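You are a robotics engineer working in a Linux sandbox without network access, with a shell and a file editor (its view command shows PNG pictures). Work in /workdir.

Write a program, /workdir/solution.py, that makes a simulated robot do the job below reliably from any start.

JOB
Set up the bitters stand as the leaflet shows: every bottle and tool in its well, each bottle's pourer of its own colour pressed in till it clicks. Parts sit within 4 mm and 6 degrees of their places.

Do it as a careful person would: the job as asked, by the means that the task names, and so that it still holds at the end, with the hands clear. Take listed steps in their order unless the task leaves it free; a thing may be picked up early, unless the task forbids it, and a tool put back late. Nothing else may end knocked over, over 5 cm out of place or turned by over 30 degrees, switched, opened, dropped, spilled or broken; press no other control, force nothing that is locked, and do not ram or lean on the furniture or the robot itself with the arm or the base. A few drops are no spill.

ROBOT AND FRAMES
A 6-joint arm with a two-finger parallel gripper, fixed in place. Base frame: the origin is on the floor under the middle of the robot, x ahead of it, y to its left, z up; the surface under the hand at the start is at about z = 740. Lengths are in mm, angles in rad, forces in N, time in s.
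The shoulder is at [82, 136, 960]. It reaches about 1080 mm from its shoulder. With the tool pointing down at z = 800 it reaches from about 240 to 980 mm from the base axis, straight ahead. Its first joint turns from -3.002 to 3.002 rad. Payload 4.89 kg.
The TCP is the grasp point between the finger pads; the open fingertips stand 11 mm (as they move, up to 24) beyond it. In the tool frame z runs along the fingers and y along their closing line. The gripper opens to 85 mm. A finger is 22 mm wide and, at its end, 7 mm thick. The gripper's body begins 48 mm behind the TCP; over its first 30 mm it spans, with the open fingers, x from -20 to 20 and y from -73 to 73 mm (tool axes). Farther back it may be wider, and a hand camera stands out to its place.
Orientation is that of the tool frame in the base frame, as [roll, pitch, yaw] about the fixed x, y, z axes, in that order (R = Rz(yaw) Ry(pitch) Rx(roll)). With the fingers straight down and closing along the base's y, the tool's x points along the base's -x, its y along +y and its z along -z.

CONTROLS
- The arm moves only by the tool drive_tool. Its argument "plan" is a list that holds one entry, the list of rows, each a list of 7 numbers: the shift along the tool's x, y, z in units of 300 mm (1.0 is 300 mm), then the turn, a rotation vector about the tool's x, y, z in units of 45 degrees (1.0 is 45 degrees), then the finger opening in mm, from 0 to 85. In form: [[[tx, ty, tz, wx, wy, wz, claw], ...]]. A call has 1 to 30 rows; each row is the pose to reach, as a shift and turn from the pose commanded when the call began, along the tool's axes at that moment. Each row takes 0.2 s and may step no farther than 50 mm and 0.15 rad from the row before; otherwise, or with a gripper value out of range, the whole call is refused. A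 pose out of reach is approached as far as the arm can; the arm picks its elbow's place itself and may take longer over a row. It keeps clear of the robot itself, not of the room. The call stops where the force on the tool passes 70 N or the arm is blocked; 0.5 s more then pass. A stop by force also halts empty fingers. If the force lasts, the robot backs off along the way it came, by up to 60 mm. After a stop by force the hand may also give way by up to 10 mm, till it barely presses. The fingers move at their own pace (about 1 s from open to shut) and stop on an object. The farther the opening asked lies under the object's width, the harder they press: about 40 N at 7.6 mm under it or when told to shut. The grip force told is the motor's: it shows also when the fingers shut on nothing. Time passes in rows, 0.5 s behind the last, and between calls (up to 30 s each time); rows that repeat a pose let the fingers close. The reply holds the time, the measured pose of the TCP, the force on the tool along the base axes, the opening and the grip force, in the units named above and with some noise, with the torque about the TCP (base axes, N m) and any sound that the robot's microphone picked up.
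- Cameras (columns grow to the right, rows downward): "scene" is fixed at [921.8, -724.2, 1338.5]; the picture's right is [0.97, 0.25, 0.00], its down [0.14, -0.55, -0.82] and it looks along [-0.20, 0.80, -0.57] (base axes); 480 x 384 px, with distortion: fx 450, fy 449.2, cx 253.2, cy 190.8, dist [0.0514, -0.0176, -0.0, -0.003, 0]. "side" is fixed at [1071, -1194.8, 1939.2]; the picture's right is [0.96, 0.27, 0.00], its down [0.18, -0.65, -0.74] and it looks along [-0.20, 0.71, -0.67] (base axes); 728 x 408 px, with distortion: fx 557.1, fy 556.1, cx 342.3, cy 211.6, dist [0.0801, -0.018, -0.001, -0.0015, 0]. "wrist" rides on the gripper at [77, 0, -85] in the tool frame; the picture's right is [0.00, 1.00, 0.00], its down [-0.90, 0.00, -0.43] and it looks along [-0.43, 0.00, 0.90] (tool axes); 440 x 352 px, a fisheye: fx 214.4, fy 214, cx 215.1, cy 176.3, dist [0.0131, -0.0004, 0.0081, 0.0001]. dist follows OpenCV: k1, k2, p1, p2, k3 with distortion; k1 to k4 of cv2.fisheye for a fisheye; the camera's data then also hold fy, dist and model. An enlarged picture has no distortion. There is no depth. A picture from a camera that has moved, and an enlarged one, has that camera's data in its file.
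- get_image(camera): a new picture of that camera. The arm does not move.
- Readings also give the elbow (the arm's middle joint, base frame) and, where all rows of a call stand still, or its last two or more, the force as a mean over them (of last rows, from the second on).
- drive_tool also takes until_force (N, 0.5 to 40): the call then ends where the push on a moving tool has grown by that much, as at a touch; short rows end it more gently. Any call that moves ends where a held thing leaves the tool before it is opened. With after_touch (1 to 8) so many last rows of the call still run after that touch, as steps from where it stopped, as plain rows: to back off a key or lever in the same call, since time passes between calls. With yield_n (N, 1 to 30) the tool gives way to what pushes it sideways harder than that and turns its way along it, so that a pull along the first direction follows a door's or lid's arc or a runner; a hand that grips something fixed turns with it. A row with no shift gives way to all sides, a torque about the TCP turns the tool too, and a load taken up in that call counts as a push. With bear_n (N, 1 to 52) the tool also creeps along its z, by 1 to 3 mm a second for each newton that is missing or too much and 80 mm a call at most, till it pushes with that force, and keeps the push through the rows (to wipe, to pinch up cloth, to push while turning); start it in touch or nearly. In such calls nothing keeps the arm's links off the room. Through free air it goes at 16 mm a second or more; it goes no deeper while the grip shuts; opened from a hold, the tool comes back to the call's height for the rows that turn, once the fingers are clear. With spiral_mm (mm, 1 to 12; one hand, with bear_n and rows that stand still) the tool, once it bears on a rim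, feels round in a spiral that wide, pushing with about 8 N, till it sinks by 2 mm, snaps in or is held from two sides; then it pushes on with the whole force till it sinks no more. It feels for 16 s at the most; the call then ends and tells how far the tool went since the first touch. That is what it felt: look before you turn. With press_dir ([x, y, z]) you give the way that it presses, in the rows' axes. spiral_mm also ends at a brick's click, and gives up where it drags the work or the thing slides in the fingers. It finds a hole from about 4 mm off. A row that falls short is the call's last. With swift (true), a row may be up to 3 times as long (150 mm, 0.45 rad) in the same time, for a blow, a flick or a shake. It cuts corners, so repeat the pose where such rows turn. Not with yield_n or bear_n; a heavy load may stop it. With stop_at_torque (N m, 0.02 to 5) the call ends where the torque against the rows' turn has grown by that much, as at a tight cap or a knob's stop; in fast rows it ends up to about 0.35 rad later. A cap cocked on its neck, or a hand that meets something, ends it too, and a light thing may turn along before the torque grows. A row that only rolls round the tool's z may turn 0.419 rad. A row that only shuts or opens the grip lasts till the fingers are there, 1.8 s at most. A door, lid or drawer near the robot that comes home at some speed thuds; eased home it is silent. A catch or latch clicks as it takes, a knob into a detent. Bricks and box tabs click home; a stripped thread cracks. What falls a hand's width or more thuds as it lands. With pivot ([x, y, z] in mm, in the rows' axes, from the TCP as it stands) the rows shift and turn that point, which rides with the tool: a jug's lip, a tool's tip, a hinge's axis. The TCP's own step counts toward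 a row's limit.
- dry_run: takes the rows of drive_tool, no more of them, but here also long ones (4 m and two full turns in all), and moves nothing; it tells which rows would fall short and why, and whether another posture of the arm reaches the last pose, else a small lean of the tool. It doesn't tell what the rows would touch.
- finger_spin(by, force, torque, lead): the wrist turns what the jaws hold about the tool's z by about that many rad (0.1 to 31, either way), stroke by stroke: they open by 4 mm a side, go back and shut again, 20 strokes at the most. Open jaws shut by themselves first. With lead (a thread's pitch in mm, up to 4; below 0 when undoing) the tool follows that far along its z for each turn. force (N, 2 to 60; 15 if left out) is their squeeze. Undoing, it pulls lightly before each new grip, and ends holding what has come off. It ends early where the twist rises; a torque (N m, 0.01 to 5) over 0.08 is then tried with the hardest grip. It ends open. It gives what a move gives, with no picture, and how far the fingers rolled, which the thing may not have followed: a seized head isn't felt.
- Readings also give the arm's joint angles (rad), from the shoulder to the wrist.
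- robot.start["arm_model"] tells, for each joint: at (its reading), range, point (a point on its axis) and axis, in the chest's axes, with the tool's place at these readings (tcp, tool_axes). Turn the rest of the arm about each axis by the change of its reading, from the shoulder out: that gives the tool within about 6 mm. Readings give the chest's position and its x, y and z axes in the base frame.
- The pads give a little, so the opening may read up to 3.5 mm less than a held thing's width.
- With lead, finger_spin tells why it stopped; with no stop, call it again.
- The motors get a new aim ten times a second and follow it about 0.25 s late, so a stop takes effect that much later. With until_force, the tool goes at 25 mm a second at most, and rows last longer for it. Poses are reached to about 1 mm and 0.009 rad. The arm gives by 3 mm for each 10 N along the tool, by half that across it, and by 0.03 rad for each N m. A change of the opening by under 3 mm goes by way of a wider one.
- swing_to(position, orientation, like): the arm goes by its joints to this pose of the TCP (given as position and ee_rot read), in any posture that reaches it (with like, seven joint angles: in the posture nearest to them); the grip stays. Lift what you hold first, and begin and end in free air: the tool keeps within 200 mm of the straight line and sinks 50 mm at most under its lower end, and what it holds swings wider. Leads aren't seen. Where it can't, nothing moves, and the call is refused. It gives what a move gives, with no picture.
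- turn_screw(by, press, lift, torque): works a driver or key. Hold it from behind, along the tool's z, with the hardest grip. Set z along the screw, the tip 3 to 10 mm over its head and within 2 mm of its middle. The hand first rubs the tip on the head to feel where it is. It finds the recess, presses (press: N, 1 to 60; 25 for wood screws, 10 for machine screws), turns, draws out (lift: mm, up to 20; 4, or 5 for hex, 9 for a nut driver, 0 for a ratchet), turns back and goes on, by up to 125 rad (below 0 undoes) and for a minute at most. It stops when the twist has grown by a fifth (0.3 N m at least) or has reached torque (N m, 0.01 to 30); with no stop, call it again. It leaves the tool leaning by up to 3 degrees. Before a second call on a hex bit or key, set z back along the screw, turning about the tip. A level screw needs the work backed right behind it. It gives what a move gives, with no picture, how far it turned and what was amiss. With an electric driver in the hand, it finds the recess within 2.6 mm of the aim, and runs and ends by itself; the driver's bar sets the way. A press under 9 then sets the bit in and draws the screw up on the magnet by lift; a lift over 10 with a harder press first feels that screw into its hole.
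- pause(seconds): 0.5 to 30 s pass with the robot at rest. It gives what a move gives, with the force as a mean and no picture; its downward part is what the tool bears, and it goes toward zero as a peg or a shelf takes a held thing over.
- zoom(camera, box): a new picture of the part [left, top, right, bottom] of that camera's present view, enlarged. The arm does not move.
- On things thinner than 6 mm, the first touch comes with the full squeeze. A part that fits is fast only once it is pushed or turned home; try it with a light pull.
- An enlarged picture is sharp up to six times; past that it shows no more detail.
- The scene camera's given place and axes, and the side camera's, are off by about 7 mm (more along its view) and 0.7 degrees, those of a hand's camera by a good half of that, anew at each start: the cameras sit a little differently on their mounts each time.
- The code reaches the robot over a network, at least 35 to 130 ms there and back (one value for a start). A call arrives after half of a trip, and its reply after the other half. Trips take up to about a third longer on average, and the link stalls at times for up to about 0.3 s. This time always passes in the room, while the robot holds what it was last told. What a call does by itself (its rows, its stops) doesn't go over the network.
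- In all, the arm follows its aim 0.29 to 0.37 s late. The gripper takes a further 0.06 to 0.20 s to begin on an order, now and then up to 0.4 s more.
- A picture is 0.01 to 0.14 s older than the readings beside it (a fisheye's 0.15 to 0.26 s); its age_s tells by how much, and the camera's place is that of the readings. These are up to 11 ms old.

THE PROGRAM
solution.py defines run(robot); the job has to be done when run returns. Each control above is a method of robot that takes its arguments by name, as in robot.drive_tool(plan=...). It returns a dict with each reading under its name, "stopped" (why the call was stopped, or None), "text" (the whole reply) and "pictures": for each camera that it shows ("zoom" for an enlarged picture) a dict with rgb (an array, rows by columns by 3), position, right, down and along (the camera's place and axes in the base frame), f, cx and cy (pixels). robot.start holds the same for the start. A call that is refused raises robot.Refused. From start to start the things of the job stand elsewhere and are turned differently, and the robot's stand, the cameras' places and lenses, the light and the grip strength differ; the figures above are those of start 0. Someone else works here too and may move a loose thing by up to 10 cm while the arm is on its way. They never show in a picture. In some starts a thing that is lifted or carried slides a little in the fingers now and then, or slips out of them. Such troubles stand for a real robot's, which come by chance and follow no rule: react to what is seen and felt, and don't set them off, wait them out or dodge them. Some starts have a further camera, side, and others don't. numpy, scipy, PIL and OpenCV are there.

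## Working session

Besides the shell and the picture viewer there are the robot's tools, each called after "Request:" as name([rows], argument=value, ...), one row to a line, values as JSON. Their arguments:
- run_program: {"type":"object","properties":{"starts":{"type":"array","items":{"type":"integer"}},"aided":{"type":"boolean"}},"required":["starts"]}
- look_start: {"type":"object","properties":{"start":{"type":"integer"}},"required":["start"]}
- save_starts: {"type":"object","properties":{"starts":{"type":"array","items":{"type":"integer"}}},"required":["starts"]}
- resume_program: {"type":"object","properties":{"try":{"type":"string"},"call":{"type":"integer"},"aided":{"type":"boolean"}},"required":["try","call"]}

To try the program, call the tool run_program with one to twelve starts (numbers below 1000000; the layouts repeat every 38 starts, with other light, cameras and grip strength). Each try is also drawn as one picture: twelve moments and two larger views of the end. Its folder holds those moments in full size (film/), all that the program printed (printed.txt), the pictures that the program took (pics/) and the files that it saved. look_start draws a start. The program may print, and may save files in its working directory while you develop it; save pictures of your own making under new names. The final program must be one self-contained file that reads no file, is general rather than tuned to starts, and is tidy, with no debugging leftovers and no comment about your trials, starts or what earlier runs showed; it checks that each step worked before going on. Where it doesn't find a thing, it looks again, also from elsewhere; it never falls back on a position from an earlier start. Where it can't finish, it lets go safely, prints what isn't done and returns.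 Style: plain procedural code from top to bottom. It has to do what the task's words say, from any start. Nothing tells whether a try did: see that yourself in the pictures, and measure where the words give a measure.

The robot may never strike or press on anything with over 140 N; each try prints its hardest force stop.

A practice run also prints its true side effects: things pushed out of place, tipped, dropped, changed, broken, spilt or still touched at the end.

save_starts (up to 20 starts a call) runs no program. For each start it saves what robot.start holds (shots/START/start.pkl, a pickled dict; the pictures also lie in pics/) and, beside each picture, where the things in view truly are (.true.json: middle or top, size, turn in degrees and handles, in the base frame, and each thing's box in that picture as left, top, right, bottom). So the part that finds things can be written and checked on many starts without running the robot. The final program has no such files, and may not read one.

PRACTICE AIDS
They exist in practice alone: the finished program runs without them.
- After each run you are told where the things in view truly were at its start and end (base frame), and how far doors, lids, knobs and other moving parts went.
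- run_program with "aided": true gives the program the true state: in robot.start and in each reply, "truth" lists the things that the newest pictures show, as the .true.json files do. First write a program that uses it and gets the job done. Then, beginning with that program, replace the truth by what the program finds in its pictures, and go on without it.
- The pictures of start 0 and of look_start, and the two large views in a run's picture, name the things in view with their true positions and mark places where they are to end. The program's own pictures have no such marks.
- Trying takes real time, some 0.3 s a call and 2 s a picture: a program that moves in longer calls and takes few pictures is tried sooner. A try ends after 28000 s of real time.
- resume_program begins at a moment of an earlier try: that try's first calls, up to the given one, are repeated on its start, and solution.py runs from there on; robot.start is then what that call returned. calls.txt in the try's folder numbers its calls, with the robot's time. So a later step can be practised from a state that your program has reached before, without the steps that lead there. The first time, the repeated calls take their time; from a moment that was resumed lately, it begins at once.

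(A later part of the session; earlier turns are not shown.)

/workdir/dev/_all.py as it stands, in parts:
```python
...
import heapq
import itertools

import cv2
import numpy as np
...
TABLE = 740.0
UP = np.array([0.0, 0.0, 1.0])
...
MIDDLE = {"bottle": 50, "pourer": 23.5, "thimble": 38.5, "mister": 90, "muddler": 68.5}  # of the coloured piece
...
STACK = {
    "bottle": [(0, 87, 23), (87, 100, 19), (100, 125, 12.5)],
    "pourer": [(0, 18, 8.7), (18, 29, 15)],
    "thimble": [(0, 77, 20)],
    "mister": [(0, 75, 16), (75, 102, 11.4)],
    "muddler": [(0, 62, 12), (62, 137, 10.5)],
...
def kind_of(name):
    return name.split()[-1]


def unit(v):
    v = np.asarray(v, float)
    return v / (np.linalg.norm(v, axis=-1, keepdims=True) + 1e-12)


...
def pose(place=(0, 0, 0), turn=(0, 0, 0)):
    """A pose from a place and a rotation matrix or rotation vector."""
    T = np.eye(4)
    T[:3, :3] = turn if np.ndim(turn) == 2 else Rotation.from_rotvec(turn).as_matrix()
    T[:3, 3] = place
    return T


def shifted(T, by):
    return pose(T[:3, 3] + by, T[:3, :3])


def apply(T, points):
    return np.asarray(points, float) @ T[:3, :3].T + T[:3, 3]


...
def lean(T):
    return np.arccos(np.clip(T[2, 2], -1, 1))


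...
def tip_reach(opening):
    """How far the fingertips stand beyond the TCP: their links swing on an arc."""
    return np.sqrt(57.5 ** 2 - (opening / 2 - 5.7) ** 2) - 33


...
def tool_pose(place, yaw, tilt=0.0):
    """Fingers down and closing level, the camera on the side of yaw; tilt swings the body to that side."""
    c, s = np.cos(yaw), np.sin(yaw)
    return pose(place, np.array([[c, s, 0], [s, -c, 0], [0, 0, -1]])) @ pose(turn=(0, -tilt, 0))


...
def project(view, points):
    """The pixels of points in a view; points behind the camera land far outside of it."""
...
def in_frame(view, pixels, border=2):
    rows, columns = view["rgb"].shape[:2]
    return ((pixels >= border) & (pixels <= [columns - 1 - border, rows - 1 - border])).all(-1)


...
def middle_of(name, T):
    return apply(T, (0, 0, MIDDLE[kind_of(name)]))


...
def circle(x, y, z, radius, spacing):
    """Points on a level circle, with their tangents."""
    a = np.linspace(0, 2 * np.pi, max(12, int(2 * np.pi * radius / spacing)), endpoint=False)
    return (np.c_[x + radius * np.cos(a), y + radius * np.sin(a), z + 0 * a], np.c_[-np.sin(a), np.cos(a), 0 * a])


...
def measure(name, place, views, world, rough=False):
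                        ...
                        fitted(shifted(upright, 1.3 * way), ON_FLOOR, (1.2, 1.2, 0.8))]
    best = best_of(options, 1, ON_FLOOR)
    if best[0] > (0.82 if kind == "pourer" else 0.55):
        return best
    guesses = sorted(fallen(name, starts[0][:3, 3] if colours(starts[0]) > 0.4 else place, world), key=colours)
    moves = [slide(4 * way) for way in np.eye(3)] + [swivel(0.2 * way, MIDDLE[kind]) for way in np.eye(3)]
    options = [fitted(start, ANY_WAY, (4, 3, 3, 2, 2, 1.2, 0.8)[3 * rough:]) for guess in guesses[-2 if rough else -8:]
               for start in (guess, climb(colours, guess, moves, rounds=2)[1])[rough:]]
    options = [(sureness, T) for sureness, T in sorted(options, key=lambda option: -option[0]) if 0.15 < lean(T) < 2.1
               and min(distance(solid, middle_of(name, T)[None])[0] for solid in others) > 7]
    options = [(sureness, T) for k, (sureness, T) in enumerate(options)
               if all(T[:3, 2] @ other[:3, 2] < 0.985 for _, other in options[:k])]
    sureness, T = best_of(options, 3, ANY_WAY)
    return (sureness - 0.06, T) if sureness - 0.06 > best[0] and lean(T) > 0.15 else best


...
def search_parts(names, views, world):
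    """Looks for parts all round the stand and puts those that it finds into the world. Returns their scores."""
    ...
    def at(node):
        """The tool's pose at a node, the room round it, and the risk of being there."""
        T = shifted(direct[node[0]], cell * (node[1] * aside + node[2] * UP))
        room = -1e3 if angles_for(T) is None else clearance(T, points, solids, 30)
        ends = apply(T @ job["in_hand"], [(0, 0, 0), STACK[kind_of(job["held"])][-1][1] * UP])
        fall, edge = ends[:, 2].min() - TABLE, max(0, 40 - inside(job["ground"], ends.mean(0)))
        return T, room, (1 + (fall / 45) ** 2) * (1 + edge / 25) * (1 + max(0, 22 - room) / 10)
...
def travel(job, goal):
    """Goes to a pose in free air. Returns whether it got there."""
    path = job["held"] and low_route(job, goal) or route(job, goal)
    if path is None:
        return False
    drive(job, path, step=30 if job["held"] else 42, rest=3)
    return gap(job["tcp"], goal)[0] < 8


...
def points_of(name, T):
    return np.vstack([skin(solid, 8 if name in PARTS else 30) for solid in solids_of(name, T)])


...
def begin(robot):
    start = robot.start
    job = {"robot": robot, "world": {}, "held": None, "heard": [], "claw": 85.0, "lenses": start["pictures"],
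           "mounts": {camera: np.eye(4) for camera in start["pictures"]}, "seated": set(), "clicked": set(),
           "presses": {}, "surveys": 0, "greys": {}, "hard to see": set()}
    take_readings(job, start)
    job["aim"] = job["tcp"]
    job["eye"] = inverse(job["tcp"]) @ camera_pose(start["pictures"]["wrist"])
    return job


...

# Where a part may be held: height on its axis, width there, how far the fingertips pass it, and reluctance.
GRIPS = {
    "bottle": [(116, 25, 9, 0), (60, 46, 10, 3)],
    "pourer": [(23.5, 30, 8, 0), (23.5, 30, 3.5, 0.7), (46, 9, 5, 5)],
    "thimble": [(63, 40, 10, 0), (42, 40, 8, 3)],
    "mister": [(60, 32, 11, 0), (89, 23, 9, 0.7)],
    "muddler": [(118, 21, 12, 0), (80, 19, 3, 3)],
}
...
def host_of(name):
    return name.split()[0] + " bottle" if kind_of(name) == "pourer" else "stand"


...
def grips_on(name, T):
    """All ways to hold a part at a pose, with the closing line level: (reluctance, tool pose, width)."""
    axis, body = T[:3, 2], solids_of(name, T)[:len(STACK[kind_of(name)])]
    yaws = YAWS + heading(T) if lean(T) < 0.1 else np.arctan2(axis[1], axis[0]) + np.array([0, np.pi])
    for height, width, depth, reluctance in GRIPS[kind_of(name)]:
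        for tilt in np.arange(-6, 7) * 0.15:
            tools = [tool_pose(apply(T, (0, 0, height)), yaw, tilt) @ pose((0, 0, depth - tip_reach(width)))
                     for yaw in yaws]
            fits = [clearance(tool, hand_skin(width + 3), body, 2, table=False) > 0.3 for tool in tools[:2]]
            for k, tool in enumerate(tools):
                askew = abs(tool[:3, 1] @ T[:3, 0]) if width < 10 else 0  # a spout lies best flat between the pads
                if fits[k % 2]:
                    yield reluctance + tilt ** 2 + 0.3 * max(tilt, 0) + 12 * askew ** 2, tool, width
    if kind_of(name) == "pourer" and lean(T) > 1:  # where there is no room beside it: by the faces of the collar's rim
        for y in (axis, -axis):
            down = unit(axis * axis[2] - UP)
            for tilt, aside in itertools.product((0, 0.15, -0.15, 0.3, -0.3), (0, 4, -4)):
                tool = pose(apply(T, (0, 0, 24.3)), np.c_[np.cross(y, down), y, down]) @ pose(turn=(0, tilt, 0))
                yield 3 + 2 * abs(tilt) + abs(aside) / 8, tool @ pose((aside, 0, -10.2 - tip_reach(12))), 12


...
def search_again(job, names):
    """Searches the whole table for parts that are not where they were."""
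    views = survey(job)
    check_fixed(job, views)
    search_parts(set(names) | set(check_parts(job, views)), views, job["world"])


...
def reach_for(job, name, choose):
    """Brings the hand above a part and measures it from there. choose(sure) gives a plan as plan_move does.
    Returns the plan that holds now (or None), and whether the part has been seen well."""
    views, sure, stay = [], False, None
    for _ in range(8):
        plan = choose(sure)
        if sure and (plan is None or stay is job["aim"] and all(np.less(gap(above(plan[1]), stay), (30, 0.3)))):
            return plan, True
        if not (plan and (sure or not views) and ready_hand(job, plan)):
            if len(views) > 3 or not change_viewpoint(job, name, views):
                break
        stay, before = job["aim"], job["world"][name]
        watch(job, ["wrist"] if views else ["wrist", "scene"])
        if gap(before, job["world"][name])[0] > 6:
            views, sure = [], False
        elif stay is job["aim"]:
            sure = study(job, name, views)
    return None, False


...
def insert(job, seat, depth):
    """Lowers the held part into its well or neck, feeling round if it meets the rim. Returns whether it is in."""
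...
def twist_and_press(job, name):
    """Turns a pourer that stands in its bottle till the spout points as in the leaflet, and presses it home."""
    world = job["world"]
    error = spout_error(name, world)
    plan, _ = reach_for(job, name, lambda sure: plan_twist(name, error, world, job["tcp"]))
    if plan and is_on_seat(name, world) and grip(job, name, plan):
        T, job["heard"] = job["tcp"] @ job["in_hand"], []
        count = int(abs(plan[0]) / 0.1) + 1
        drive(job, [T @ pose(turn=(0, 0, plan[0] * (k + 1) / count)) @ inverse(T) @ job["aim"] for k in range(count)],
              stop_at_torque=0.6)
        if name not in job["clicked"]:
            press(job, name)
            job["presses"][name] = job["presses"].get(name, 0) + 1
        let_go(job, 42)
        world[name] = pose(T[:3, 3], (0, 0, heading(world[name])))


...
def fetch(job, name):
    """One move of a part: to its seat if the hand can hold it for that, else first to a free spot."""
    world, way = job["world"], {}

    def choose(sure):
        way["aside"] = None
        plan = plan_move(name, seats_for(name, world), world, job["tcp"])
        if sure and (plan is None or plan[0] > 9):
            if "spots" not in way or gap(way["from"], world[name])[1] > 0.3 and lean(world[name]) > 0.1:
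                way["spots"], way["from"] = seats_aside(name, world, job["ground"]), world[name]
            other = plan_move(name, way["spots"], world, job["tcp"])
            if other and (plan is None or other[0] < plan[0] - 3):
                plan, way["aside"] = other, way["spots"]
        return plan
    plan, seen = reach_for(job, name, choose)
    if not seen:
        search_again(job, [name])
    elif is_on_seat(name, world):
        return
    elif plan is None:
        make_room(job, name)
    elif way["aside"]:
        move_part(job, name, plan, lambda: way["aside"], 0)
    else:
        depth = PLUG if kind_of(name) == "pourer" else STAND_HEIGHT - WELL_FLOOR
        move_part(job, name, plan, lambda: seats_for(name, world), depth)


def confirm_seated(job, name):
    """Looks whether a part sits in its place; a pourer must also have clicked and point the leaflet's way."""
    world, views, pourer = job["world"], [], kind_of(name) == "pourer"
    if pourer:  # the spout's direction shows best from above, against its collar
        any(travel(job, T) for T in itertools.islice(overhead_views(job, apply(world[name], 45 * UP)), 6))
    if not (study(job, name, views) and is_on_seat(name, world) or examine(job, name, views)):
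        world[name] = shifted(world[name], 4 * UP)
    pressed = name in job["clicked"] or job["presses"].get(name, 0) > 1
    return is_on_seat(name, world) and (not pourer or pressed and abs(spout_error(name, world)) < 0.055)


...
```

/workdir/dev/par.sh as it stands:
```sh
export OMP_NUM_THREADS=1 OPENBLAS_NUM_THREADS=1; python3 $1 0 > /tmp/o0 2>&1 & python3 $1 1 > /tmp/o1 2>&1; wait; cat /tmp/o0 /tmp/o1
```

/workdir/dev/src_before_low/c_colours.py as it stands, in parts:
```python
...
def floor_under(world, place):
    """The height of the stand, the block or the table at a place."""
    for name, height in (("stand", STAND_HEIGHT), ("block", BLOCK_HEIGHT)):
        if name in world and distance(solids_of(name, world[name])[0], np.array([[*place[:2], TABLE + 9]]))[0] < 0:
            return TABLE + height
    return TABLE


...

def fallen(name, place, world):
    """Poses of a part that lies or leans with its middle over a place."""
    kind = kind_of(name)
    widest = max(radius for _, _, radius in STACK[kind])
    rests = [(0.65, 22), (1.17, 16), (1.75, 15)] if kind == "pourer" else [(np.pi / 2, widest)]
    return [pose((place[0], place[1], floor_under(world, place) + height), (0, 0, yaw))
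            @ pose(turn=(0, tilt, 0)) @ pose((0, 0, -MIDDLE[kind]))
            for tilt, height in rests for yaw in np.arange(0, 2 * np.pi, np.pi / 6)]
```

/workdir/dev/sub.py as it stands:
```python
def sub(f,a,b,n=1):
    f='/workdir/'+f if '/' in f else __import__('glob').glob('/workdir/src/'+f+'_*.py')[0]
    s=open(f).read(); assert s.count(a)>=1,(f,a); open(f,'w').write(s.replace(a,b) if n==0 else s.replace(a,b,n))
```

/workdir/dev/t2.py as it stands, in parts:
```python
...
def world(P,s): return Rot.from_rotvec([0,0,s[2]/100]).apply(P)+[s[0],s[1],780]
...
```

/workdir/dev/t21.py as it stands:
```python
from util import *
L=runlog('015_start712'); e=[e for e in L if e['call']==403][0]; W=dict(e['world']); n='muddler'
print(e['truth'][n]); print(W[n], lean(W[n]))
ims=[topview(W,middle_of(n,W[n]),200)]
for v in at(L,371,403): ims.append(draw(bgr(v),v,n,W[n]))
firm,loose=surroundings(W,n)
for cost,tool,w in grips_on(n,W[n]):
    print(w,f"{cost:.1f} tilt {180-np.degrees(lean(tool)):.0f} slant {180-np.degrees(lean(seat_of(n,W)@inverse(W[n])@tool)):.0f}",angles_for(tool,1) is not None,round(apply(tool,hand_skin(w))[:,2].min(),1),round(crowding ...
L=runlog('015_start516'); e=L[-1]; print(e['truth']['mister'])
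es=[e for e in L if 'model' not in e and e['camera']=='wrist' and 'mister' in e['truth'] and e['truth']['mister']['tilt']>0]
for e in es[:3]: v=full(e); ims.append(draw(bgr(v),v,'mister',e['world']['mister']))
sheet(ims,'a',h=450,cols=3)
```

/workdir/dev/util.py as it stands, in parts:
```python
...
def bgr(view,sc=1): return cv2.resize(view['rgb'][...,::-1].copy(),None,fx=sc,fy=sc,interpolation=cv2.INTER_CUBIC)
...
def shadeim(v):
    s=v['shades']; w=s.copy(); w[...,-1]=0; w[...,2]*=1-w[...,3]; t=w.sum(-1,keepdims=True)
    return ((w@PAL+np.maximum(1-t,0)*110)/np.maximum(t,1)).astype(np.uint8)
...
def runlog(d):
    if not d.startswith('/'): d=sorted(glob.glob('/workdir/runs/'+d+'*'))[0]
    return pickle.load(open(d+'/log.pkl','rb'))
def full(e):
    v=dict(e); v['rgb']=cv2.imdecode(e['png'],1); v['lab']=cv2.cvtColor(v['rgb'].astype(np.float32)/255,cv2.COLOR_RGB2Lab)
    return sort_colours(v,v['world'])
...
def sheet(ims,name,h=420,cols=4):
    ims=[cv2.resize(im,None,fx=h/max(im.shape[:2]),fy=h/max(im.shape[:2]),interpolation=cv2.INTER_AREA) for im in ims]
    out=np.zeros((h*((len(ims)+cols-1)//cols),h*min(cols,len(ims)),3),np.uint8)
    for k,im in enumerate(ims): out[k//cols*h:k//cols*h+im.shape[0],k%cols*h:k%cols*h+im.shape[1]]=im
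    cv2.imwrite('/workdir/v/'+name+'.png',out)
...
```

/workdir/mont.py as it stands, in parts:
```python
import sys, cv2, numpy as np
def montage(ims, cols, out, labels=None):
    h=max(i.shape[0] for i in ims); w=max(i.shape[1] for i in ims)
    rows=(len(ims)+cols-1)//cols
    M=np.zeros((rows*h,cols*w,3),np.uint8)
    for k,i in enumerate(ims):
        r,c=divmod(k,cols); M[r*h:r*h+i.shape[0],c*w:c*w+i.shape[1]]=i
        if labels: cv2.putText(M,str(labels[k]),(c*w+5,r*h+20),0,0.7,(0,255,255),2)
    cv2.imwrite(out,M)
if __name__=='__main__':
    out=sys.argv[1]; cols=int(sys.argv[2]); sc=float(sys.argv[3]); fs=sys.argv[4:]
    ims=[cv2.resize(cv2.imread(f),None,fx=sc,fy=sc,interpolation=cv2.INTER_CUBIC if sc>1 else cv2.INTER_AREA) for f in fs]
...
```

```bash
cd /workdir && python3 - <<'EOF'
import sys,re; sys.path.insert(0,'dev')
from sub import sub
sub('e','''                ahead = 3 * np.linalg.norm((goal - next_T)[:2, 3]) + 4 * cell * abs(then[2])
''','''                left = np.linalg.norm((goal - next_T)[:2, 3])
                ahead = 3 * left + (at(last)[2] - 3) * min(left, 60) + 4 * cell * abs(then[2])
''')
EOF
cd dev && time bash par.sh t22.py | tail -10; python3 t21.py | cut -c1-200
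```

```text
10 orb 62/338/c19 grb 62/437/c22 pub 62/271/c22 blb 62/186/c22 orp 155/210/c18 grp 155/294/c17 pup 155/554/c16 blp 155/676/c15 mum 102/345/c17 mim 62/431/c19 tht 62/152/c22
37 orb 62/307/c22 grb 62/324/c22 pub 62/268/c20 blb 62/381/c18 orp 155/576/c19 grp 155/331/c9 pup 155/405/c21 blp 155/217/c19 mum 62/146/c22 mim 62/108/c22 tht 62/409/c18
163 orb 62/204/c20 grb 62/443/c17 pub 62/362/c20 blb 62/447/c22 orp 155/275/c15 grp 155/467/c22 pup 155/338/c19 blp 155/269/c20 mum 62/228/c21 mim 62/429/c21 tht 62/308/c20
320 orb 62/277/c21 grb 62/336/c18 pub 62/433/c22 blb 62/419/c22 orp 155/558/c21 grp 155/301/c13 pup 155/333/c16 blp 155/249/c16 mum 62/176/c22 mim 62/120/c22 tht 62/273/c22
438 orb 62/223/c22 grb 62/351/c22 pub 62/284/c22 blb 62/488/c22 orp 155/400/c22 grp 155/224/c19 pup 155/250/c18 blp 155/293/c19 mum 62/172/c22 mim 62/109/c22 tht 62/473/c22
bottle 20 mean top 62.0 share>100 0.0 len 339.0 high len 0.0 t 1.3 2.7
pourer 20 mean top 155.0 share>100 1.0 len 361.0 high len 73.0 t 5.9 14.1
muddler 5 mean top 70.0 share>100 0.2 len 214.0 high len 6.0 t 0.7 1.3
mister 5 mean top 62.0 share>100 0.0 len 240.0 high len 0.0 t 1.2 3.5
thimble 5 mean top 62.0 share>100 0.0 len 323.0 high len 0.0 t 1.3 3.1
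{'name': 'wooden muddler', 'centre': [822.0, -338.0, 752.0], 'size': [24.0, 24.0, 137.0], 'yaw': 67.0, 'tilt': 91, 'foot_top_z': [734.0, 770.0]}
[[  -0.16    0.34    0.93  758.12]
 [  -0.35    0.86   -0.38 -311.9 ]
 [  -0.92   -0.38   -0.02  754.62]
 [   0.      0.      0.      1.  ]] 1.5930700298940887
21 0.8 tilt 52 slant 143 False 735.9 inf inf
21 0.8 tilt 52 slant 40 False 735.9 inf 0.0
21 0.6 tilt 43 slant 134 True 735.7 inf inf
21 0.6 tilt 43 slant 48 False 735.7 inf 0.0
21 0.4 tilt 34 slant 126 True 735.9 inf inf
21 0.4 tilt 34 slant 57 False 735.9 inf 0.0
21 0.2 tilt 26 slant 117 True 736.4 inf inf
21 0.2 tilt 26 slant 65 False 736.4 inf 0.0
21 0.1 tilt 17 slant 108 True 737.3 inf inf
21 0.1 tilt 17 slant 74 False 737.3 inf 0.7
21 0.0 tilt 9 slant 100 True 738.5 inf inf
21 0.0 tilt 9 slant 83 False 738.5 inf inf
21 0.0 tilt 0 slant 91 True 740.0 inf inf
21 0.0 tilt 0 slant 91 True 740.0 inf inf
21 0.1 tilt 9 slant 83 False 738.5 inf inf
21 0.1 tilt 9 slant 100 True 738.5 inf inf
21 0.2 tilt 17 slant 74 False 737.3 inf 0.0
21 0.2 tilt 17 slant 108 True 737.3 inf inf
21 0.3 tilt 26 slant 65 False 736.4 inf 0.0
21 0.3 tilt 26 slant 117 True 736.4 inf inf
21 0.5 tilt 34 slant 57 False 735.9 inf 0.0
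21 0.5 tilt 34 slant 126 True 735.9 inf inf
21 0.8 tilt 43 slant 48 False 735.7 inf 0.3
21 0.8 tilt 43 slant 134 True 735.7 inf inf
21 1.1 tilt 52 slant 40 False 735.9 inf 0.0
21 1.1 tilt 52 slant 143 True 735.9 inf inf
19 3.8 tilt 52 slant 40 False 742.4 inf 0.0
19 3.6 tilt 43 slant 48 False 743.1 inf 0.0
19 3.4 tilt 34 slant 126 True 744.1 inf inf
19 3.4 tilt 34 slant 57 False 744.1 inf 0.0
19 3.2 tilt 26 slant 117 True 745.3 inf inf
19 3.2 tilt 26 slant 65 False 745.3 inf 0.0
19 3.1 tilt 17 slant 108 True 746.7 inf inf
19 3.1 tilt 17 slant 74 False 746.7 inf inf
19 3.0 tilt 9 slant 100 True 748.2 inf inf
19 3.0 tilt 9 slant 83 True 748.2 inf inf
19 3.0 tilt 0 slant 91 True 749.8 inf inf
19 3.0 tilt 0 slant 91 True 749.8 inf inf
19 3.1 tilt 9 slant 83 True 748.2 inf inf
19 3.1 tilt 9 slant 100 True 748.2 inf inf
19 3.2 tilt 17 slant 74 False 746.7 inf inf
19 3.2 tilt 17 slant 108 True 746.7 inf inf
19 3.3 tilt 26 slant 65 False 745.3 inf 0.0
19 3.3 tilt 26 slant 117 True 745.3 inf inf
19 3.5 tilt 34 slant 57 False 744.1 inf 0.0
19 3.5 tilt 34 slant 126 True 744.1 inf inf
19 3.8 tilt 43 slant 48 False 743.1 inf 0.0
19 4.1 tilt 52 slant 40 False 742.4 inf 0.0
{'name': 'citrus mister', 'centre': [533.0, -65.0, 774.0], 'size': [32.0, 32.0, 102.0], 'yaw': -12.0, 'tilt': 120, 'foot_top_z': [730.0, 818.0]}
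real	3m49.017s
user	7m13.034s
sys	0m0.657s
```

View /workdir/v/a.png

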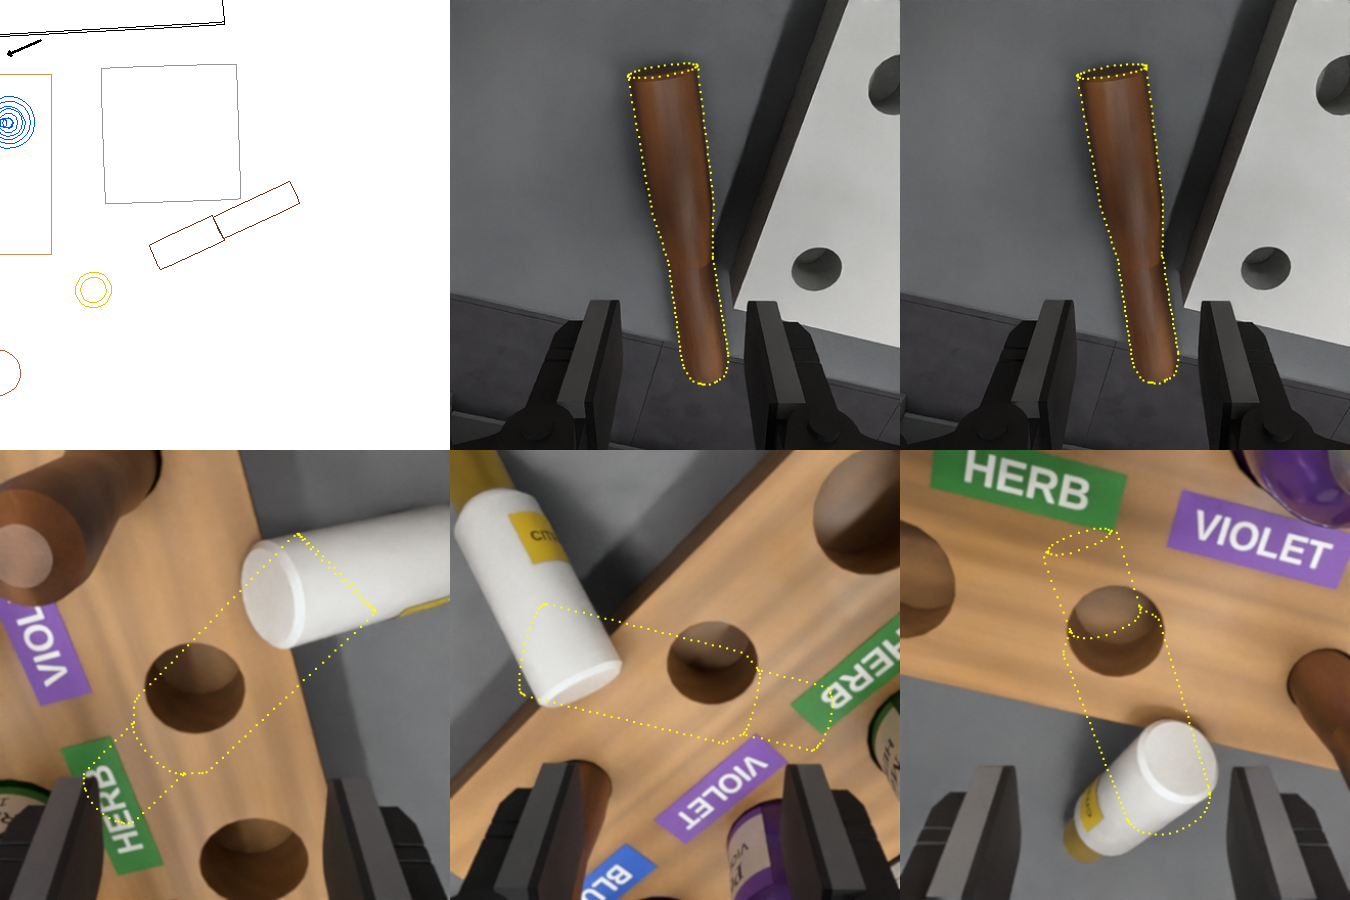

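```bash
cd /workdir && grep -n "mister" runs/015_start516/trace.txt | sed -n 1,40p | cut -c1-170
```

```text
11:      0.78 mister [ 571.1 -151.4  740.1] lean 0.0 yaw 0 err [ 0.1 -0.4  0.1] tilt 0
222:[535 1064s r1918] check_parts ['mister']
223:[535 1064s r1918] search_again > {'mister'}
225:      0.62 mister [ 571.  -151.6  740. ] lean 0.0 yaw 0 err [ 0.  -0.6  0. ] tilt 0
237:[573 1128s r2005] fetch > mister
238:[578 1133s r2022] measure 1v 0.98 mister [ 571.1 -152.1  740.1] lean 0.0 yaw -0 err [ 0.1 -1.1  0.1] tilt 0
239:[578 1133s r2022] grip > mister cost 0.2 w32 open 50 tilt 0
241:[590 1157s r2036] LETTING FALL mister 0.75 0.3 [572.   9. 853.]
242:[595 1167s r2042] search_again > ['mister']
243:[606 1190s r2079] check_parts ['mister']
245:      0.35 mister [556.7 -56.2 799.8] lean 87.1 yaw 126 err [35.2 58.4 28.4] tilt 120
246:[606 1190s r2084] fetch > mister
247:[610 1201s r2104] measure 1v 0.20 mister [569.8 -57.7 786.2] lean 83.9 yaw 88 err [39.4 58.  17.7] tilt 120
248:[614 1211s r2127] measure 2v 0.20 mister [556.6 -60.  791.3] lean 82.6 yaw 18 err [39.8 52.9 23.9] tilt 120
249:[618 1223s r2153] measure 3v 0.13 mister [572.2 -59.7 795.2] lean 87.5 yaw 89 err [42.5 56.1 23.4] tilt 120
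250:[621 1236s r2178] measure 3v 0.11 mister [543.2 -60.9 802.7] lean 96.4 yaw -177 err [35.4 48.1 23.1] tilt 120
251:[621 1236s r2179] search_again > ['mister']
253:      0.14 mister [556.7 -56.2 799.8] lean 87.1 yaw 126 err [35.2 58.4 28.4] tilt 120
254:[632 1266s r2227] fetch > mister
255:[636 1275s r2254] measure 1v 0.19 mister [569.  -56.5 783.3] lean 82.0 yaw 88 err [38.8 58.9 16.4] tilt 120
256:[640 1286s r2277] measure 2v 0.13 mister [574.1 -57.2 801.6] lean 91.8 yaw -95 err [43.4 58.7 26. ] tilt 120
257:[644 1299s r2306] measure 3v 0.17 mister [564.4  64.6 780. ] lean 0.0 yaw 0 err [ 31.4 129.6  57. ] tilt 120
258:[647 1311s r2333] measure 3v 0.16 mister [558.4 -68.8 777.8] lean 80.8 yaw 161 err [31.1 46.2 11.9] tilt 120
259:[647 1311s r2333] search_again > ['mister']
261:      0.17 mister [556.7 -56.2 799.8] lean 87.1 yaw 126 err [35.2 58.4 28.4] tilt 120
262:[658 1340s r2387] fetch > mister
263:[662 1350s r2412] measure 1v 0.20 mister [569.6 -57.6 786.7] lean 84.2 yaw 88 err [39.5 58.1 17.8] tilt 120
264:[666 1360s r2432] measure 2v 0.16 mister [548.9 -63.6 799.7] lean 97.1 yaw -164 err [32.3 49.2 19.5] tilt 120
265:[670 1371s r2458] measure 3v 0.15 mister [564.7  64.7 780. ] lean 0.0 yaw 0 err [ 31.7 129.7  57. ] tilt 120
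266:[673 1382s r2485] measure 3v 0.14 mister [544.3 -59.1 810.3] lean 104.9 yaw -117 err [35.8 48.7 23.2] tilt 120
267:[673 1382s r2485] search_again > ['mister']
269:      0.41 mister [538.1 -75.3 789.1] lean 87.0 yaw -0 err [31.9 32.9 17.8] tilt 120
270:[684 1412s r2535] fetch > mister
271:[688 1424s r2558] measure 1v 0.12 mister [538.8 -78.5 797.9] lean 92.6 yaw -119 err [32.5 29.9 21.6] tilt 120
272:[691 1432s r2579] measure 2v 0.15 mister [540.3 -78.  803.7] lean 96.0 yaw -120 err [32.7 31.  24.3] tilt 120
273:[695 1445s r2603] measure 3v 0.17 mister [540.  -76.  795.9] lean 92.1 yaw 160 err [29.5 34.8 20. ] tilt 120
274:[698 1457s r2630] measure 3v 0.20 mister [532.5 -70.2 783.6] lean 83.0 yaw -17 err [37.8 27.9 15.8] tilt 120
275:[698 1457s r2630] search_again > ['mister']
277:      0.17 mister [538.1 -75.3 789.1] lean 87.0 yaw -0 err [31.9 32.9 17.8] tilt 120
278:[709 1484s r2677] fetch > mister
```

```bash
cd /workdir/dev && cat > t23.py <<'EOF'
from util import *
import _all
L=runlog('015_start516'); V=[full(e) for e in L if 595<e['call']<=606]; W=dict([e for e in L if e['call']==606][0]['world'])
_m=_all.measure
def m(n,p,v,w,rough=False):
    r=_m(n,p,v,w,rough); print('measure',p.round(),round(r[0],2),middle_of(n,r[1]).round(),round(np.degrees(lean(r[1])))); return r
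_all.measure=m
print(search_parts(['mister'],V,W))
e=[e for e in L if e['call']==610][0]; t=e['truth']['mister']; print(t, W['stand'][:3,3])
ims=[]
for v in V:
    u=project(v,np.array(t['centre'])).astype(int); 
    if in_frame(v,u,10):
        a,b=max(0,u[0]-60),max(0,u[1]-60); ims+= [cv2.resize(x[b:b+120,a:a+120],None,fx=3,fy=3) for x in (bgr(v),shadeim(v))]
sheet(ims,'a',360,4)
EOF
python3 t23.py
```

```text
measure [501. -89. 754.] 0.14 [534. -62. 830.] 0
measure [587.  23. 830.] 0.35 [577.  31. 804.] 87
measure [579.  72. 790.] 0.11 [576.  69. 870.] 0
{'mister': np.float64(0.34779992696401235)}
{'name': 'citrus mister', 'centre': [533.0, -65.0, 774.0], 'size': [32.0, 32.0, 102.0], 'yaw': -12.0, 'tilt': 120, 'foot_top_z': [730.0, 818.0]} [600.57  37.54 740.03]
```

View /workdir/v/a.png

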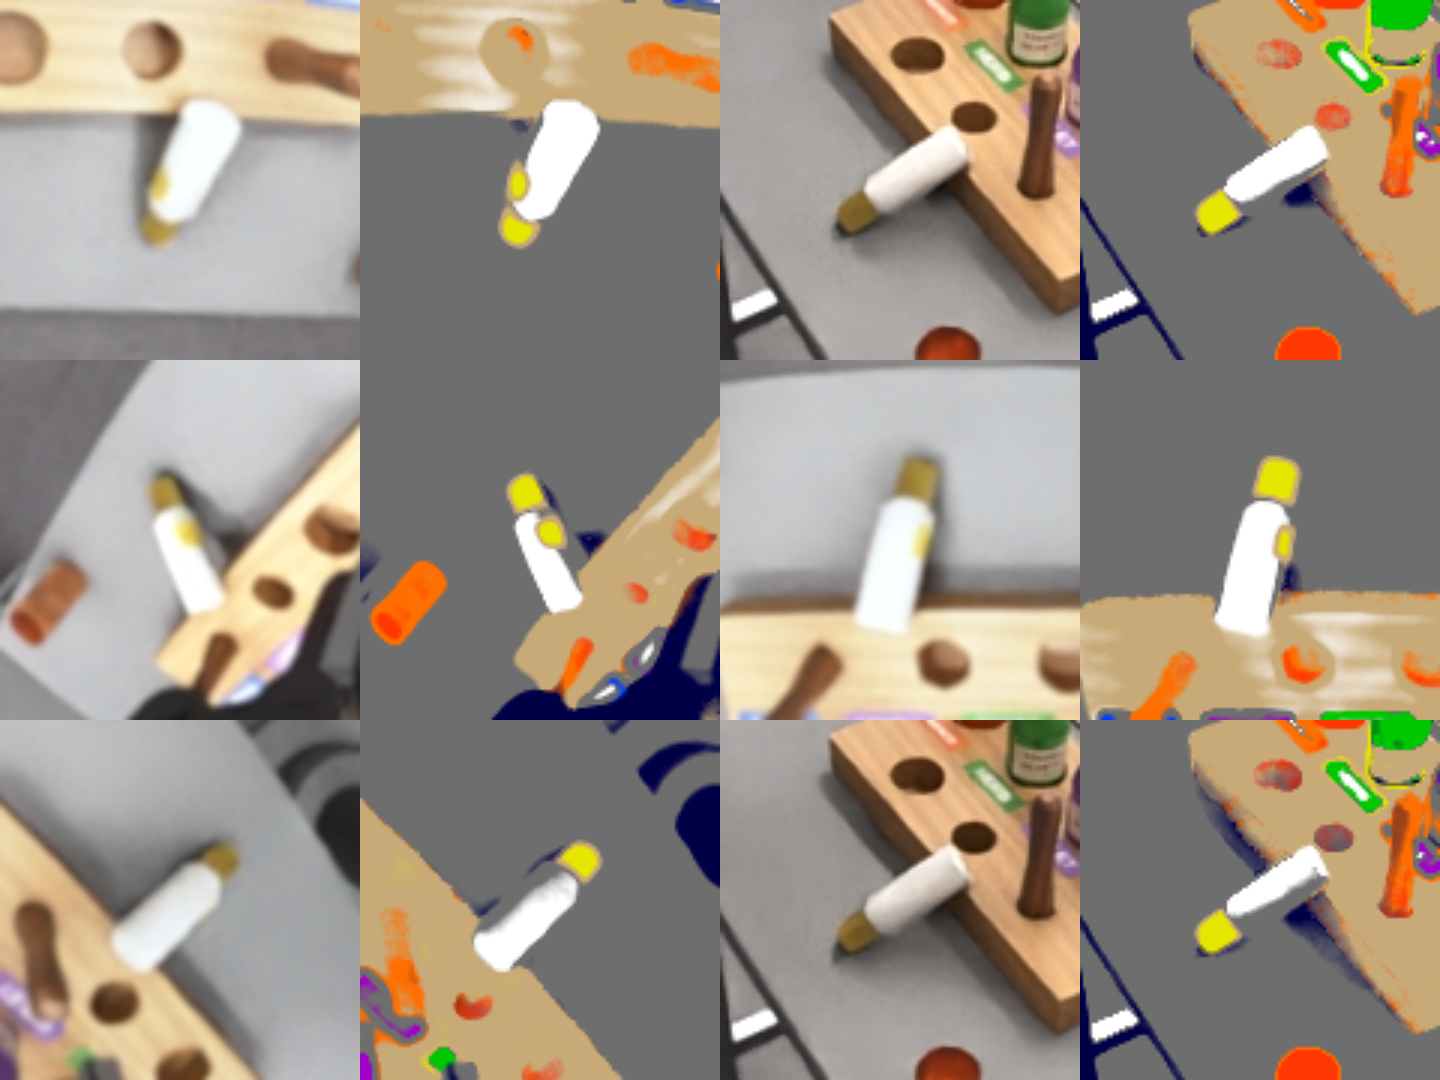

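```bash
cd /workdir && for d in runs/01[345]_*; do grep -B1 -A2 "grip > " $d/trace.txt | grep -A3 "measure.*tilt [1-9]" | grep -v pourer | grep -v '^--' | sed "s/^/${d##*start} /" ; done | grep -A3 "measure" | sed -e 's/ [0-9]*s r[0-9]*\]/]/; s/  */ /g' | cut -c1-170 | head -120
```

```text
516 [65] measure 3v 0.71 orange bottle [260. 94.6 762.9] lean 89.5 yaw -174 err [0.2 1. 1.4] tilt 91
516 [65] grip > orange bottle cost 2.7 w25 open 43 tilt 52
516 [72] grip True w24.6 tcp err [-0.3 0.2 -0.1]
516 [74] fit_held 1v 0.77 orange bottle [260.1 95.5 914.2] lean 89.3 yaw -178 err [0.2 1.2 1. ] tilt 90 change [-0.6 -0.1 0.4]
516 [182] measure 3v 0.66 orange bottle [391.8 166.3 763.6] lean 89.1 yaw 45 err [-0.9 1. 1.5] tilt 90
516 [182] grip > orange bottle cost 2.3 w25 open 43 tilt 52
516 [188] grip True w24.7 tcp err [ 0.5 -0. 0.5]
516 [190] fit_held 1v 0.86 orange bottle [391.7 168.1 908.8] lean 88.0 yaw 47 err [-1. 0.7 1. ] tilt 90 change [-0.4 -0.4 -2.8]
--
556 [62] measure 3v 0.70 orange bottle [689.9 393.1 762.9] lean 89.7 yaw 135 err [-0.4 0.7 0.2] tilt 90
556 [62] grip > orange bottle cost 0.4 w25 open 43 tilt 0
556 [70] grip True w24.8 tcp err [-0.5 0.1 0.3]
556 [72] fit_held 1v 0.93 orange bottle [690.6 393.2 904.1] lean 89.0 yaw 135 err [ 0.2 1. -1.7] tilt 90 change [-0.2 -0.2 -3.2]
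556 [92] measure 3v 0.78 orange bottle [713.3 -44.3 759.5] lean 88.8 yaw 144 err [-0.6 -0.8 -1.2] tilt 90
556 [92] grip > orange bottle cost 2.3 w25 open 43 tilt 52
556 [98] grip True w24.9 tcp err [-0.3 0.5 -0.3]
556 [100] fit_held 1v 0.90 orange bottle [712.1 -44.9 911.9] lean 88.3 yaw 148 err [-0.6 -0.5 -0.2] tilt 90 change [0.1 0.2 1.3]
--
556 [958] measure 3v 0.84 mister [ 806.3 -133. 754.6] lean 75.7 yaw 88 err [-0.7 -0.1 0.1] tilt 76
556 [958] grip > mister cost 2.7 w32 open 50 tilt 26
556 [965] grip True w31.7 tcp err [ 0.2 -0.1 0.1]
556 [966] ~ stopped in row 10: the held thing left the tool; the command [] [ 866.3 -109.2 914.7] [-1.2, 0.3, -0.2] w 0.0
556 [993] measure 3v 0.80 mister [ 833.9 -160.1 754.6] lean 75.5 yaw 105 err [-0.5 0.2 0.4] tilt 76
556 [993] grip > mister cost 3.3 w32 open 50 tilt 17
556 [998] grip True w31.8 tcp err [0.4 0.3 0.7]
556 [1000] fit_held 1v 1.00 mister [ 837.3 -159. 891.9] lean 72.1 yaw 101 err [ 0.1 0.9 -1.4] tilt 73 change [ 0.5 1.7 -2.1]
595 [321] measure 3v 0.73 blue bottle [622.9 296.2 761.5] lean 89.0 yaw 124 err [ 0.8 0.4 -0.4] tilt 90
595 [321] grip > blue bottle cost 3.2 w25 open 43 tilt 34
595 [326] grip True w25.8 tcp err [ 0.8 -0.1 0.6]
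595 [328] fit_held 1v 0.86 blue bottle [624.3 298.7 898.2] lean 83.6 yaw 115 err [ 0.4 0. -0.8] tilt 85 change [-1. 1. -1.]
712 [106] measure 3v 0.79 purple bottle [492.8 149.8 759.9] lean 89.8 yaw 116 err [-0.3 0.7 -2.9] tilt 90
712 [106] grip > purple bottle cost 3.3 w25 open 43 tilt 34
712 [112] grip True w25.1 tcp err [0.3 0.7 0.7]
712 [114] fit_held 1v 0.84 purple bottle [491.2 150.1 911.7] lean 88.6 yaw 113 err [ 0.1 0.1 -0.7] tilt 89 change [-0.6 0.2 0.5]
751 [109] measure 3v 0.66 purple bottle [657.4 43.6 762.2] lean 88.9 yaw -165 err [-1.2 0.8 1.4] tilt 90
751 [109] grip > purple bottle cost 2.3 w25 open 43 tilt 52
751 [117] grip True w24.7 tcp err [-0.7 0.4 1. ]
751 [119] fit_held 1v 0.89 purple bottle [659.2 43.3 909.6] lean 88.6 yaw -165 err [-1.1 0.3 -0.8] tilt 90 change [ 0.5 -0.1 -1.5]
751 [382] measure 3v 0.76 thimble [ 584.2 -170. 761.5] lean 90.1 yaw -47 err [-1.5 -0.7 1.4] tilt 90
751 [382] grip > thimble cost 2.8 w40 open 58 tilt 52
751 [389] grip True w39.5 tcp err [-0.3 -0.7 -0.3]
751 [391] fit_held 1v 0.98 thimble [ 583.2 -170.2 911.4] lean 90.0 yaw -48 err [-1.5 -0.8 -0.6] tilt 90 change [-0.5 -0.5 -2.4]
790 [119] measure 3v 0.74 green bottle [594.3 299.6 759.1] lean 74.3 yaw -129 err [0.7 1.4 0. ] tilt 76
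790 [119] grip > green bottle cost 3.5 w25 open 36 tilt 0
790 [126] grip True w25.1 tcp err [-0.2 0.4 0.9]
790 [128] fit_held 1v 0.81 green bottle [593.9 300.7 876.9] lean 76.0 yaw -131 err [-0.2 2.1 0.1] tilt 76 change [-1. 1.5 1.7]
790 [147] measure 3v 0.75 green bottle [467.7 300.6 761.7] lean 89.3 yaw -141 err [0.7 1.6 0.5] tilt 90
790 [147] grip > green bottle cost 2.6 w25 open 43 tilt 52
790 [153] grip True w24.8 tcp err [-0.5 0.6 -0.7]
790 [155] fit_held 1v 0.87 green bottle [468.5 301.1 914.4] lean 90.2 yaw -128 err [0.8 0.5 1.2] tilt 90 change [ 0.8 -0.8 2.1]
```

```bash
cd /workdir/dev && cat > t24.py <<'EOF'
from util import *
ims=[]
for d in sorted(glob.glob('/workdir/runs/01[2345]_*')):
    try: L=runlog(d)
    except Exception: continue
    es=[e for e in L if 'model' not in e and e['camera']=='wrist' and 'thimble' in e['truth'] and e['truth']['thimble']['tilt']>20 and 'thimble' in e['world'] and np.linalg.norm(middle_of('thimble',e['world']['thimble'])-e['truth']['thimble']['centre'])<15]
    es=[e for e in es if in_frame(full(e),project(e,np.array(e['truth']['thimble']['centre'])),40)]
    print(d,[ (e['call'],e['truth']['thimble']['tilt'],e['truth']['thimble']['yaw']) for e in es]) if es else 0
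    for e in es[:8]:
        v=full(e); im=bgr(v); u=project(v,apply(e['world']['thimble'],(0,0,77))).astype(int); cv2.circle(im,tuple(u),4,(0,255,255),-1); ims.append(im)
sheet(ims,'a',400,4)
EOF
python3 t24.py; cd ..; grep thimble runs/015_start751/trace.txt | cut -c1-170 | tail -20
```

```text
/workdir/runs/015_start751 [(373, 90, 132.0), (376, 90, 132.0), (382, 90, 132.0), (391, 90, 132.0)]
      0.99 thimble [ 594.3 -305.4  739.9] lean 0.0 yaw 0 err [-0.7 -0.4  0.4] tilt 0
[338 625s r1367] fetch > thimble
[343 630s r1386] measure 1v 0.99 thimble [ 593.5 -305.6  740.1] lean 0.0 yaw 0 err [-1.5 -0.6  0.6] tilt 0
[343 630s r1386] grip > thimble cost 0.1 w40 open 58 tilt 0
[352 651s r1400] LETTING FALL thimble 0.65 -0.3 [ 550. -131.  875.]
[357 661s r1406] search_again > ['thimble']
[368 684s r1450] check_parts ['thimble']
      0.90 thimble [ 584.8 -169.4  760.1] lean 90.1 yaw 131 err [-0.8 -0.2  0. ] tilt 90
[368 684s r1456] fetch > thimble
[373 695s r1480] measure 1v 0.93 thimble [ 584.8 -169.3  760.2] lean 90.1 yaw 132 err [-0.9  0.1  0.2] tilt 90
[376 704s r1506] measure 2v 0.89 thimble [ 584.4 -169.4  760.7] lean 90.0 yaw 134 err [-1.2 -0.1  0.7] tilt 90
[382 721s r1537] measure 3v 0.76 thimble [ 584.2 -170.   761.5] lean 90.1 yaw -47 err [-1.5 -0.7  1.4] tilt 90
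[382 721s r1537] grip > thimble cost 2.8 w40 open 58 tilt 52
[391 747s r1559] fit_held 1v 0.98 thimble [ 583.2 -170.2  911.4] lean 90.0 yaw -48 err [-1.5 -0.8 -0.6] tilt 90 change [-0.5 -0.5 -2.4]
[394 756s r1571] fit_held 1v 1.00 thimble [547.6 -68.7 801. ] lean 0.6 yaw -13 err [ 0.3 -0.4  0.5] tilt 0 change [-0.5 -0.7 -1.1]
[407 772s r1597] measure 1v 0.98 thimble [550.8 -67.5 748.1] lean 0.0 yaw -0 err [ 0.8 -0.5  0.6] tilt 0
[407 772s r1597] confirm_seated thimble True
[407 772s r1597] set_up thimble True
```

View /workdir/v/a.png

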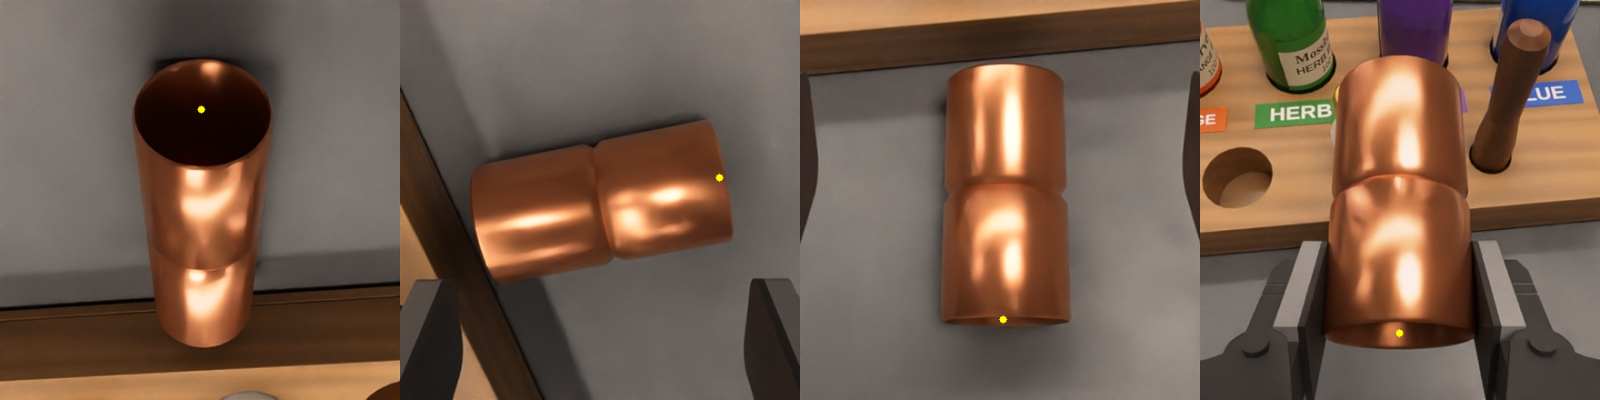

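```bash
cd /workdir && python3 - <<'EOF'
import sys,re; sys.path.insert(0,'dev')
from sub import sub
s=open('src/c_colours.py').read()
a=s.index('def fallen(name')
s=s[:a]+'''def fallen(name, place, world):
    """Poses of a part with its middle over a place: first those that lean on an edge, last those that lie flat."""
    kind, poses = kind_of(name), []
    widest, length = max(radius for _, _, radius in STACK[kind]), STACK[kind][-1][1]
    rests = [(0.65, 22), (1.17, 16), (1.75, 15)] if kind == "pourer" else [
        (0.7, None), (1.15, None), (2.0, None), (2.4, None), (np.pi / 2, widest)]  # tilt, height of the middle
    for (tilt, height), yaw in itertools.product(rests, np.arange(12) * np.pi / 6):
        T = pose((place[0], place[1], 0), (0, 0, yaw)) @ pose(turn=(0, tilt, 0)) @ pose(-MIDDLE[kind] * UP)
        low, high = sorted(apply(T, [(0, 0, 0), length * UP]), key=lambda end: end[2])
        if height:
            poses.append(shifted(T, (floor_under(world, place) + height) * UP))
        elif floor_under(world, high + 25 * unit(high - low)) > floor_under(world, low):
            poses.append(shifted(T, (floor_under(world, low) + widest * np.sin(tilt) - low[2]) * UP))
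    return poses
'''
open('src/c_colours.py','w').write(s)
sub('d','''    options = [(sureness, T) for sureness, T in sorted(options, key=lambda option: -option[0]) if 0.15 < lean(T) < 2.1
               and min(''','''    options = [(sureness, T) for sureness, T in sorted(options, key=lambda option: -option[0])
               if 0.15 < lean(T) < (2.1 if kind == "pourer" else 2.7)
               and min(''')
sub('f','''    "bottle": [(116, 25, 9, 0), (60, 46, 10, 3)],''','''    "bottle": [(116, 25, 9, 0), (60, 46, 10, 3), (25, 46, 10, 6)],''')
sub('f','''(42, 40, 8, 3)],''','''(42, 40, 8, 3), (16, 40, 8, 6)],''')
sub('f','''(89, 23, 9, 0.7)],''','''(89, 23, 9, 0.7), (20, 32, 11, 6)],''')
sub('f','''(80, 19, 3, 3)],''','''(80, 19, 8, 3), (30, 24, 8, 6)],''')
sub('f','''    for height, width, depth, reluctance in GRIPS[kind_of(name)]:
        for tilt in np.arange(-6, 7) * 0.15:
            tools = [tool_pose(apply(T, (0, 0, height)), yaw, tilt) @ pose((0, 0, depth - tip_reach(width)))
                     for yaw in yaws]
''','''    floor = max(TABLE, points_of(name, T)[:, 2].min()) if kind_of(name) != "pourer" else -np.inf
    for height, width, depth, reluctance in GRIPS[kind_of(name)]:
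        point = apply(T, (0, 0, height))
        for tilt in np.arange(-6, 7) * 0.15:
            passing = min(depth, max(-2, (point[2] - floor - 3 - 11 * abs(np.sin(tilt))) / np.cos(tilt)))
            tools = [tool_pose(point, yaw, tilt) @ pose((0, 0, passing - tip_reach(width))) for yaw in yaws]
''')
sub('f','how far the fingertips pass it, and reluctance.','how far the fingertips pass it if the floor\n# leaves them room, and reluctance.')
sub('e','step=30 if job["held"] else 42','step=23 if job["held"] else 42')
sub('e','"presses": {}, ','"presses": Counter(), "misses": Counter(), ')
sub('a','import itertools\n','import itertools\nfrom collections import Counter\n')
sub('g','job["presses"][name] = job["presses"].get(name, 0) + 1','job["presses"][name] += 1')
sub('g','job["presses"].get(name, 0) > 1','job["presses"][name] > 1')
sub('g','''    plan, seen = reach_for(job, name, choose)
    if not seen:
''','''    plan, seen = reach_for(job, name, choose) if name in world else (None, False)
    job["misses"][name] = 0 if seen else job["misses"][name] + 1
    if not seen:
''')
sub('g','''    for _ in range(8):
        if name not in world:
            search_again(job, [name])
        if name not in world or host_of(name) not in job["seated"] | {"stand"}:
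            return False
''','''    for _ in range(10):
        if job["misses"][name] > 4:
            world.pop(name, None)
        if job["misses"][name] > 4 or host_of(name) not in job["seated"] | {"stand"}:
            return False
''')
EOF
cd dev && python3 t23.py && python3 t21.py | grep -v "inf [0-9i]" | cut -c1-150
```

```text
measure [501. -89. 754.] 0.84 [507. -83. 755.] 121
measure [587.  23. 830.] 0.37 [574.   8. 798.] 87
measure [579.  72. 790.] 0.11 [576.  69. 870.] 0
{'mister': np.float64(0.8417467248908297)}
{'name': 'citrus mister', 'centre': [533.0, -65.0, 774.0], 'size': [32.0, 32.0, 102.0], 'yaw': -12.0, 'tilt': 120, 'foot_top_z': [730.0, 818.0]} [600.57  37.54 740.03]
{'name': 'wooden muddler', 'centre': [822.0, -338.0, 752.0], 'size': [24.0, 24.0, 137.0], 'yaw': 67.0, 'tilt': 91, 'foot_top_z': [734.0, 770.0]}
[[  -0.16    0.34    0.93  758.12]
 [  -0.35    0.86   -0.38 -311.9 ]
 [  -0.92   -0.38   -0.02  754.62]
 [   0.      0.      0.      1.  ]] 1.5930700298940887
21 0.2 tilt 26 slant 117 True 744.8 0.7 inf
21 0.1 tilt 17 slant 108 True 744.8 0.0 inf
21 0.0 tilt 9 slant 100 True 744.8 0.0 inf
21 0.0 tilt 0 slant 91 True 744.8 0.0 inf
21 0.0 tilt 0 slant 91 True 744.8 0.0 inf
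21 0.1 tilt 9 slant 100 True 744.8 0.0 inf
21 0.2 tilt 17 slant 108 True 744.8 0.0 inf
21 0.3 tilt 26 slant 117 True 744.8 0.7 inf
24 6.1 tilt 17 slant 74 True 744.8 0.5 inf
24 6.0 tilt 9 slant 100 True 744.8 0.0 inf
24 6.0 tilt 9 slant 83 True 744.8 0.2 inf
24 6.0 tilt 0 slant 91 True 745.9 0.0 inf
24 6.0 tilt 0 slant 91 True 745.9 0.7 inf
24 6.1 tilt 9 slant 83 True 744.8 0.2 inf
24 6.2 tilt 17 slant 74 True 744.8 0.5 inf
{'name': 'citrus mister', 'centre': [533.0, -65.0, 774.0], 'size': [32.0, 32.0, 102.0], 'yaw': -12.0, 'tilt': 120, 'foot_top_z': [730.0, 818.0]}
```

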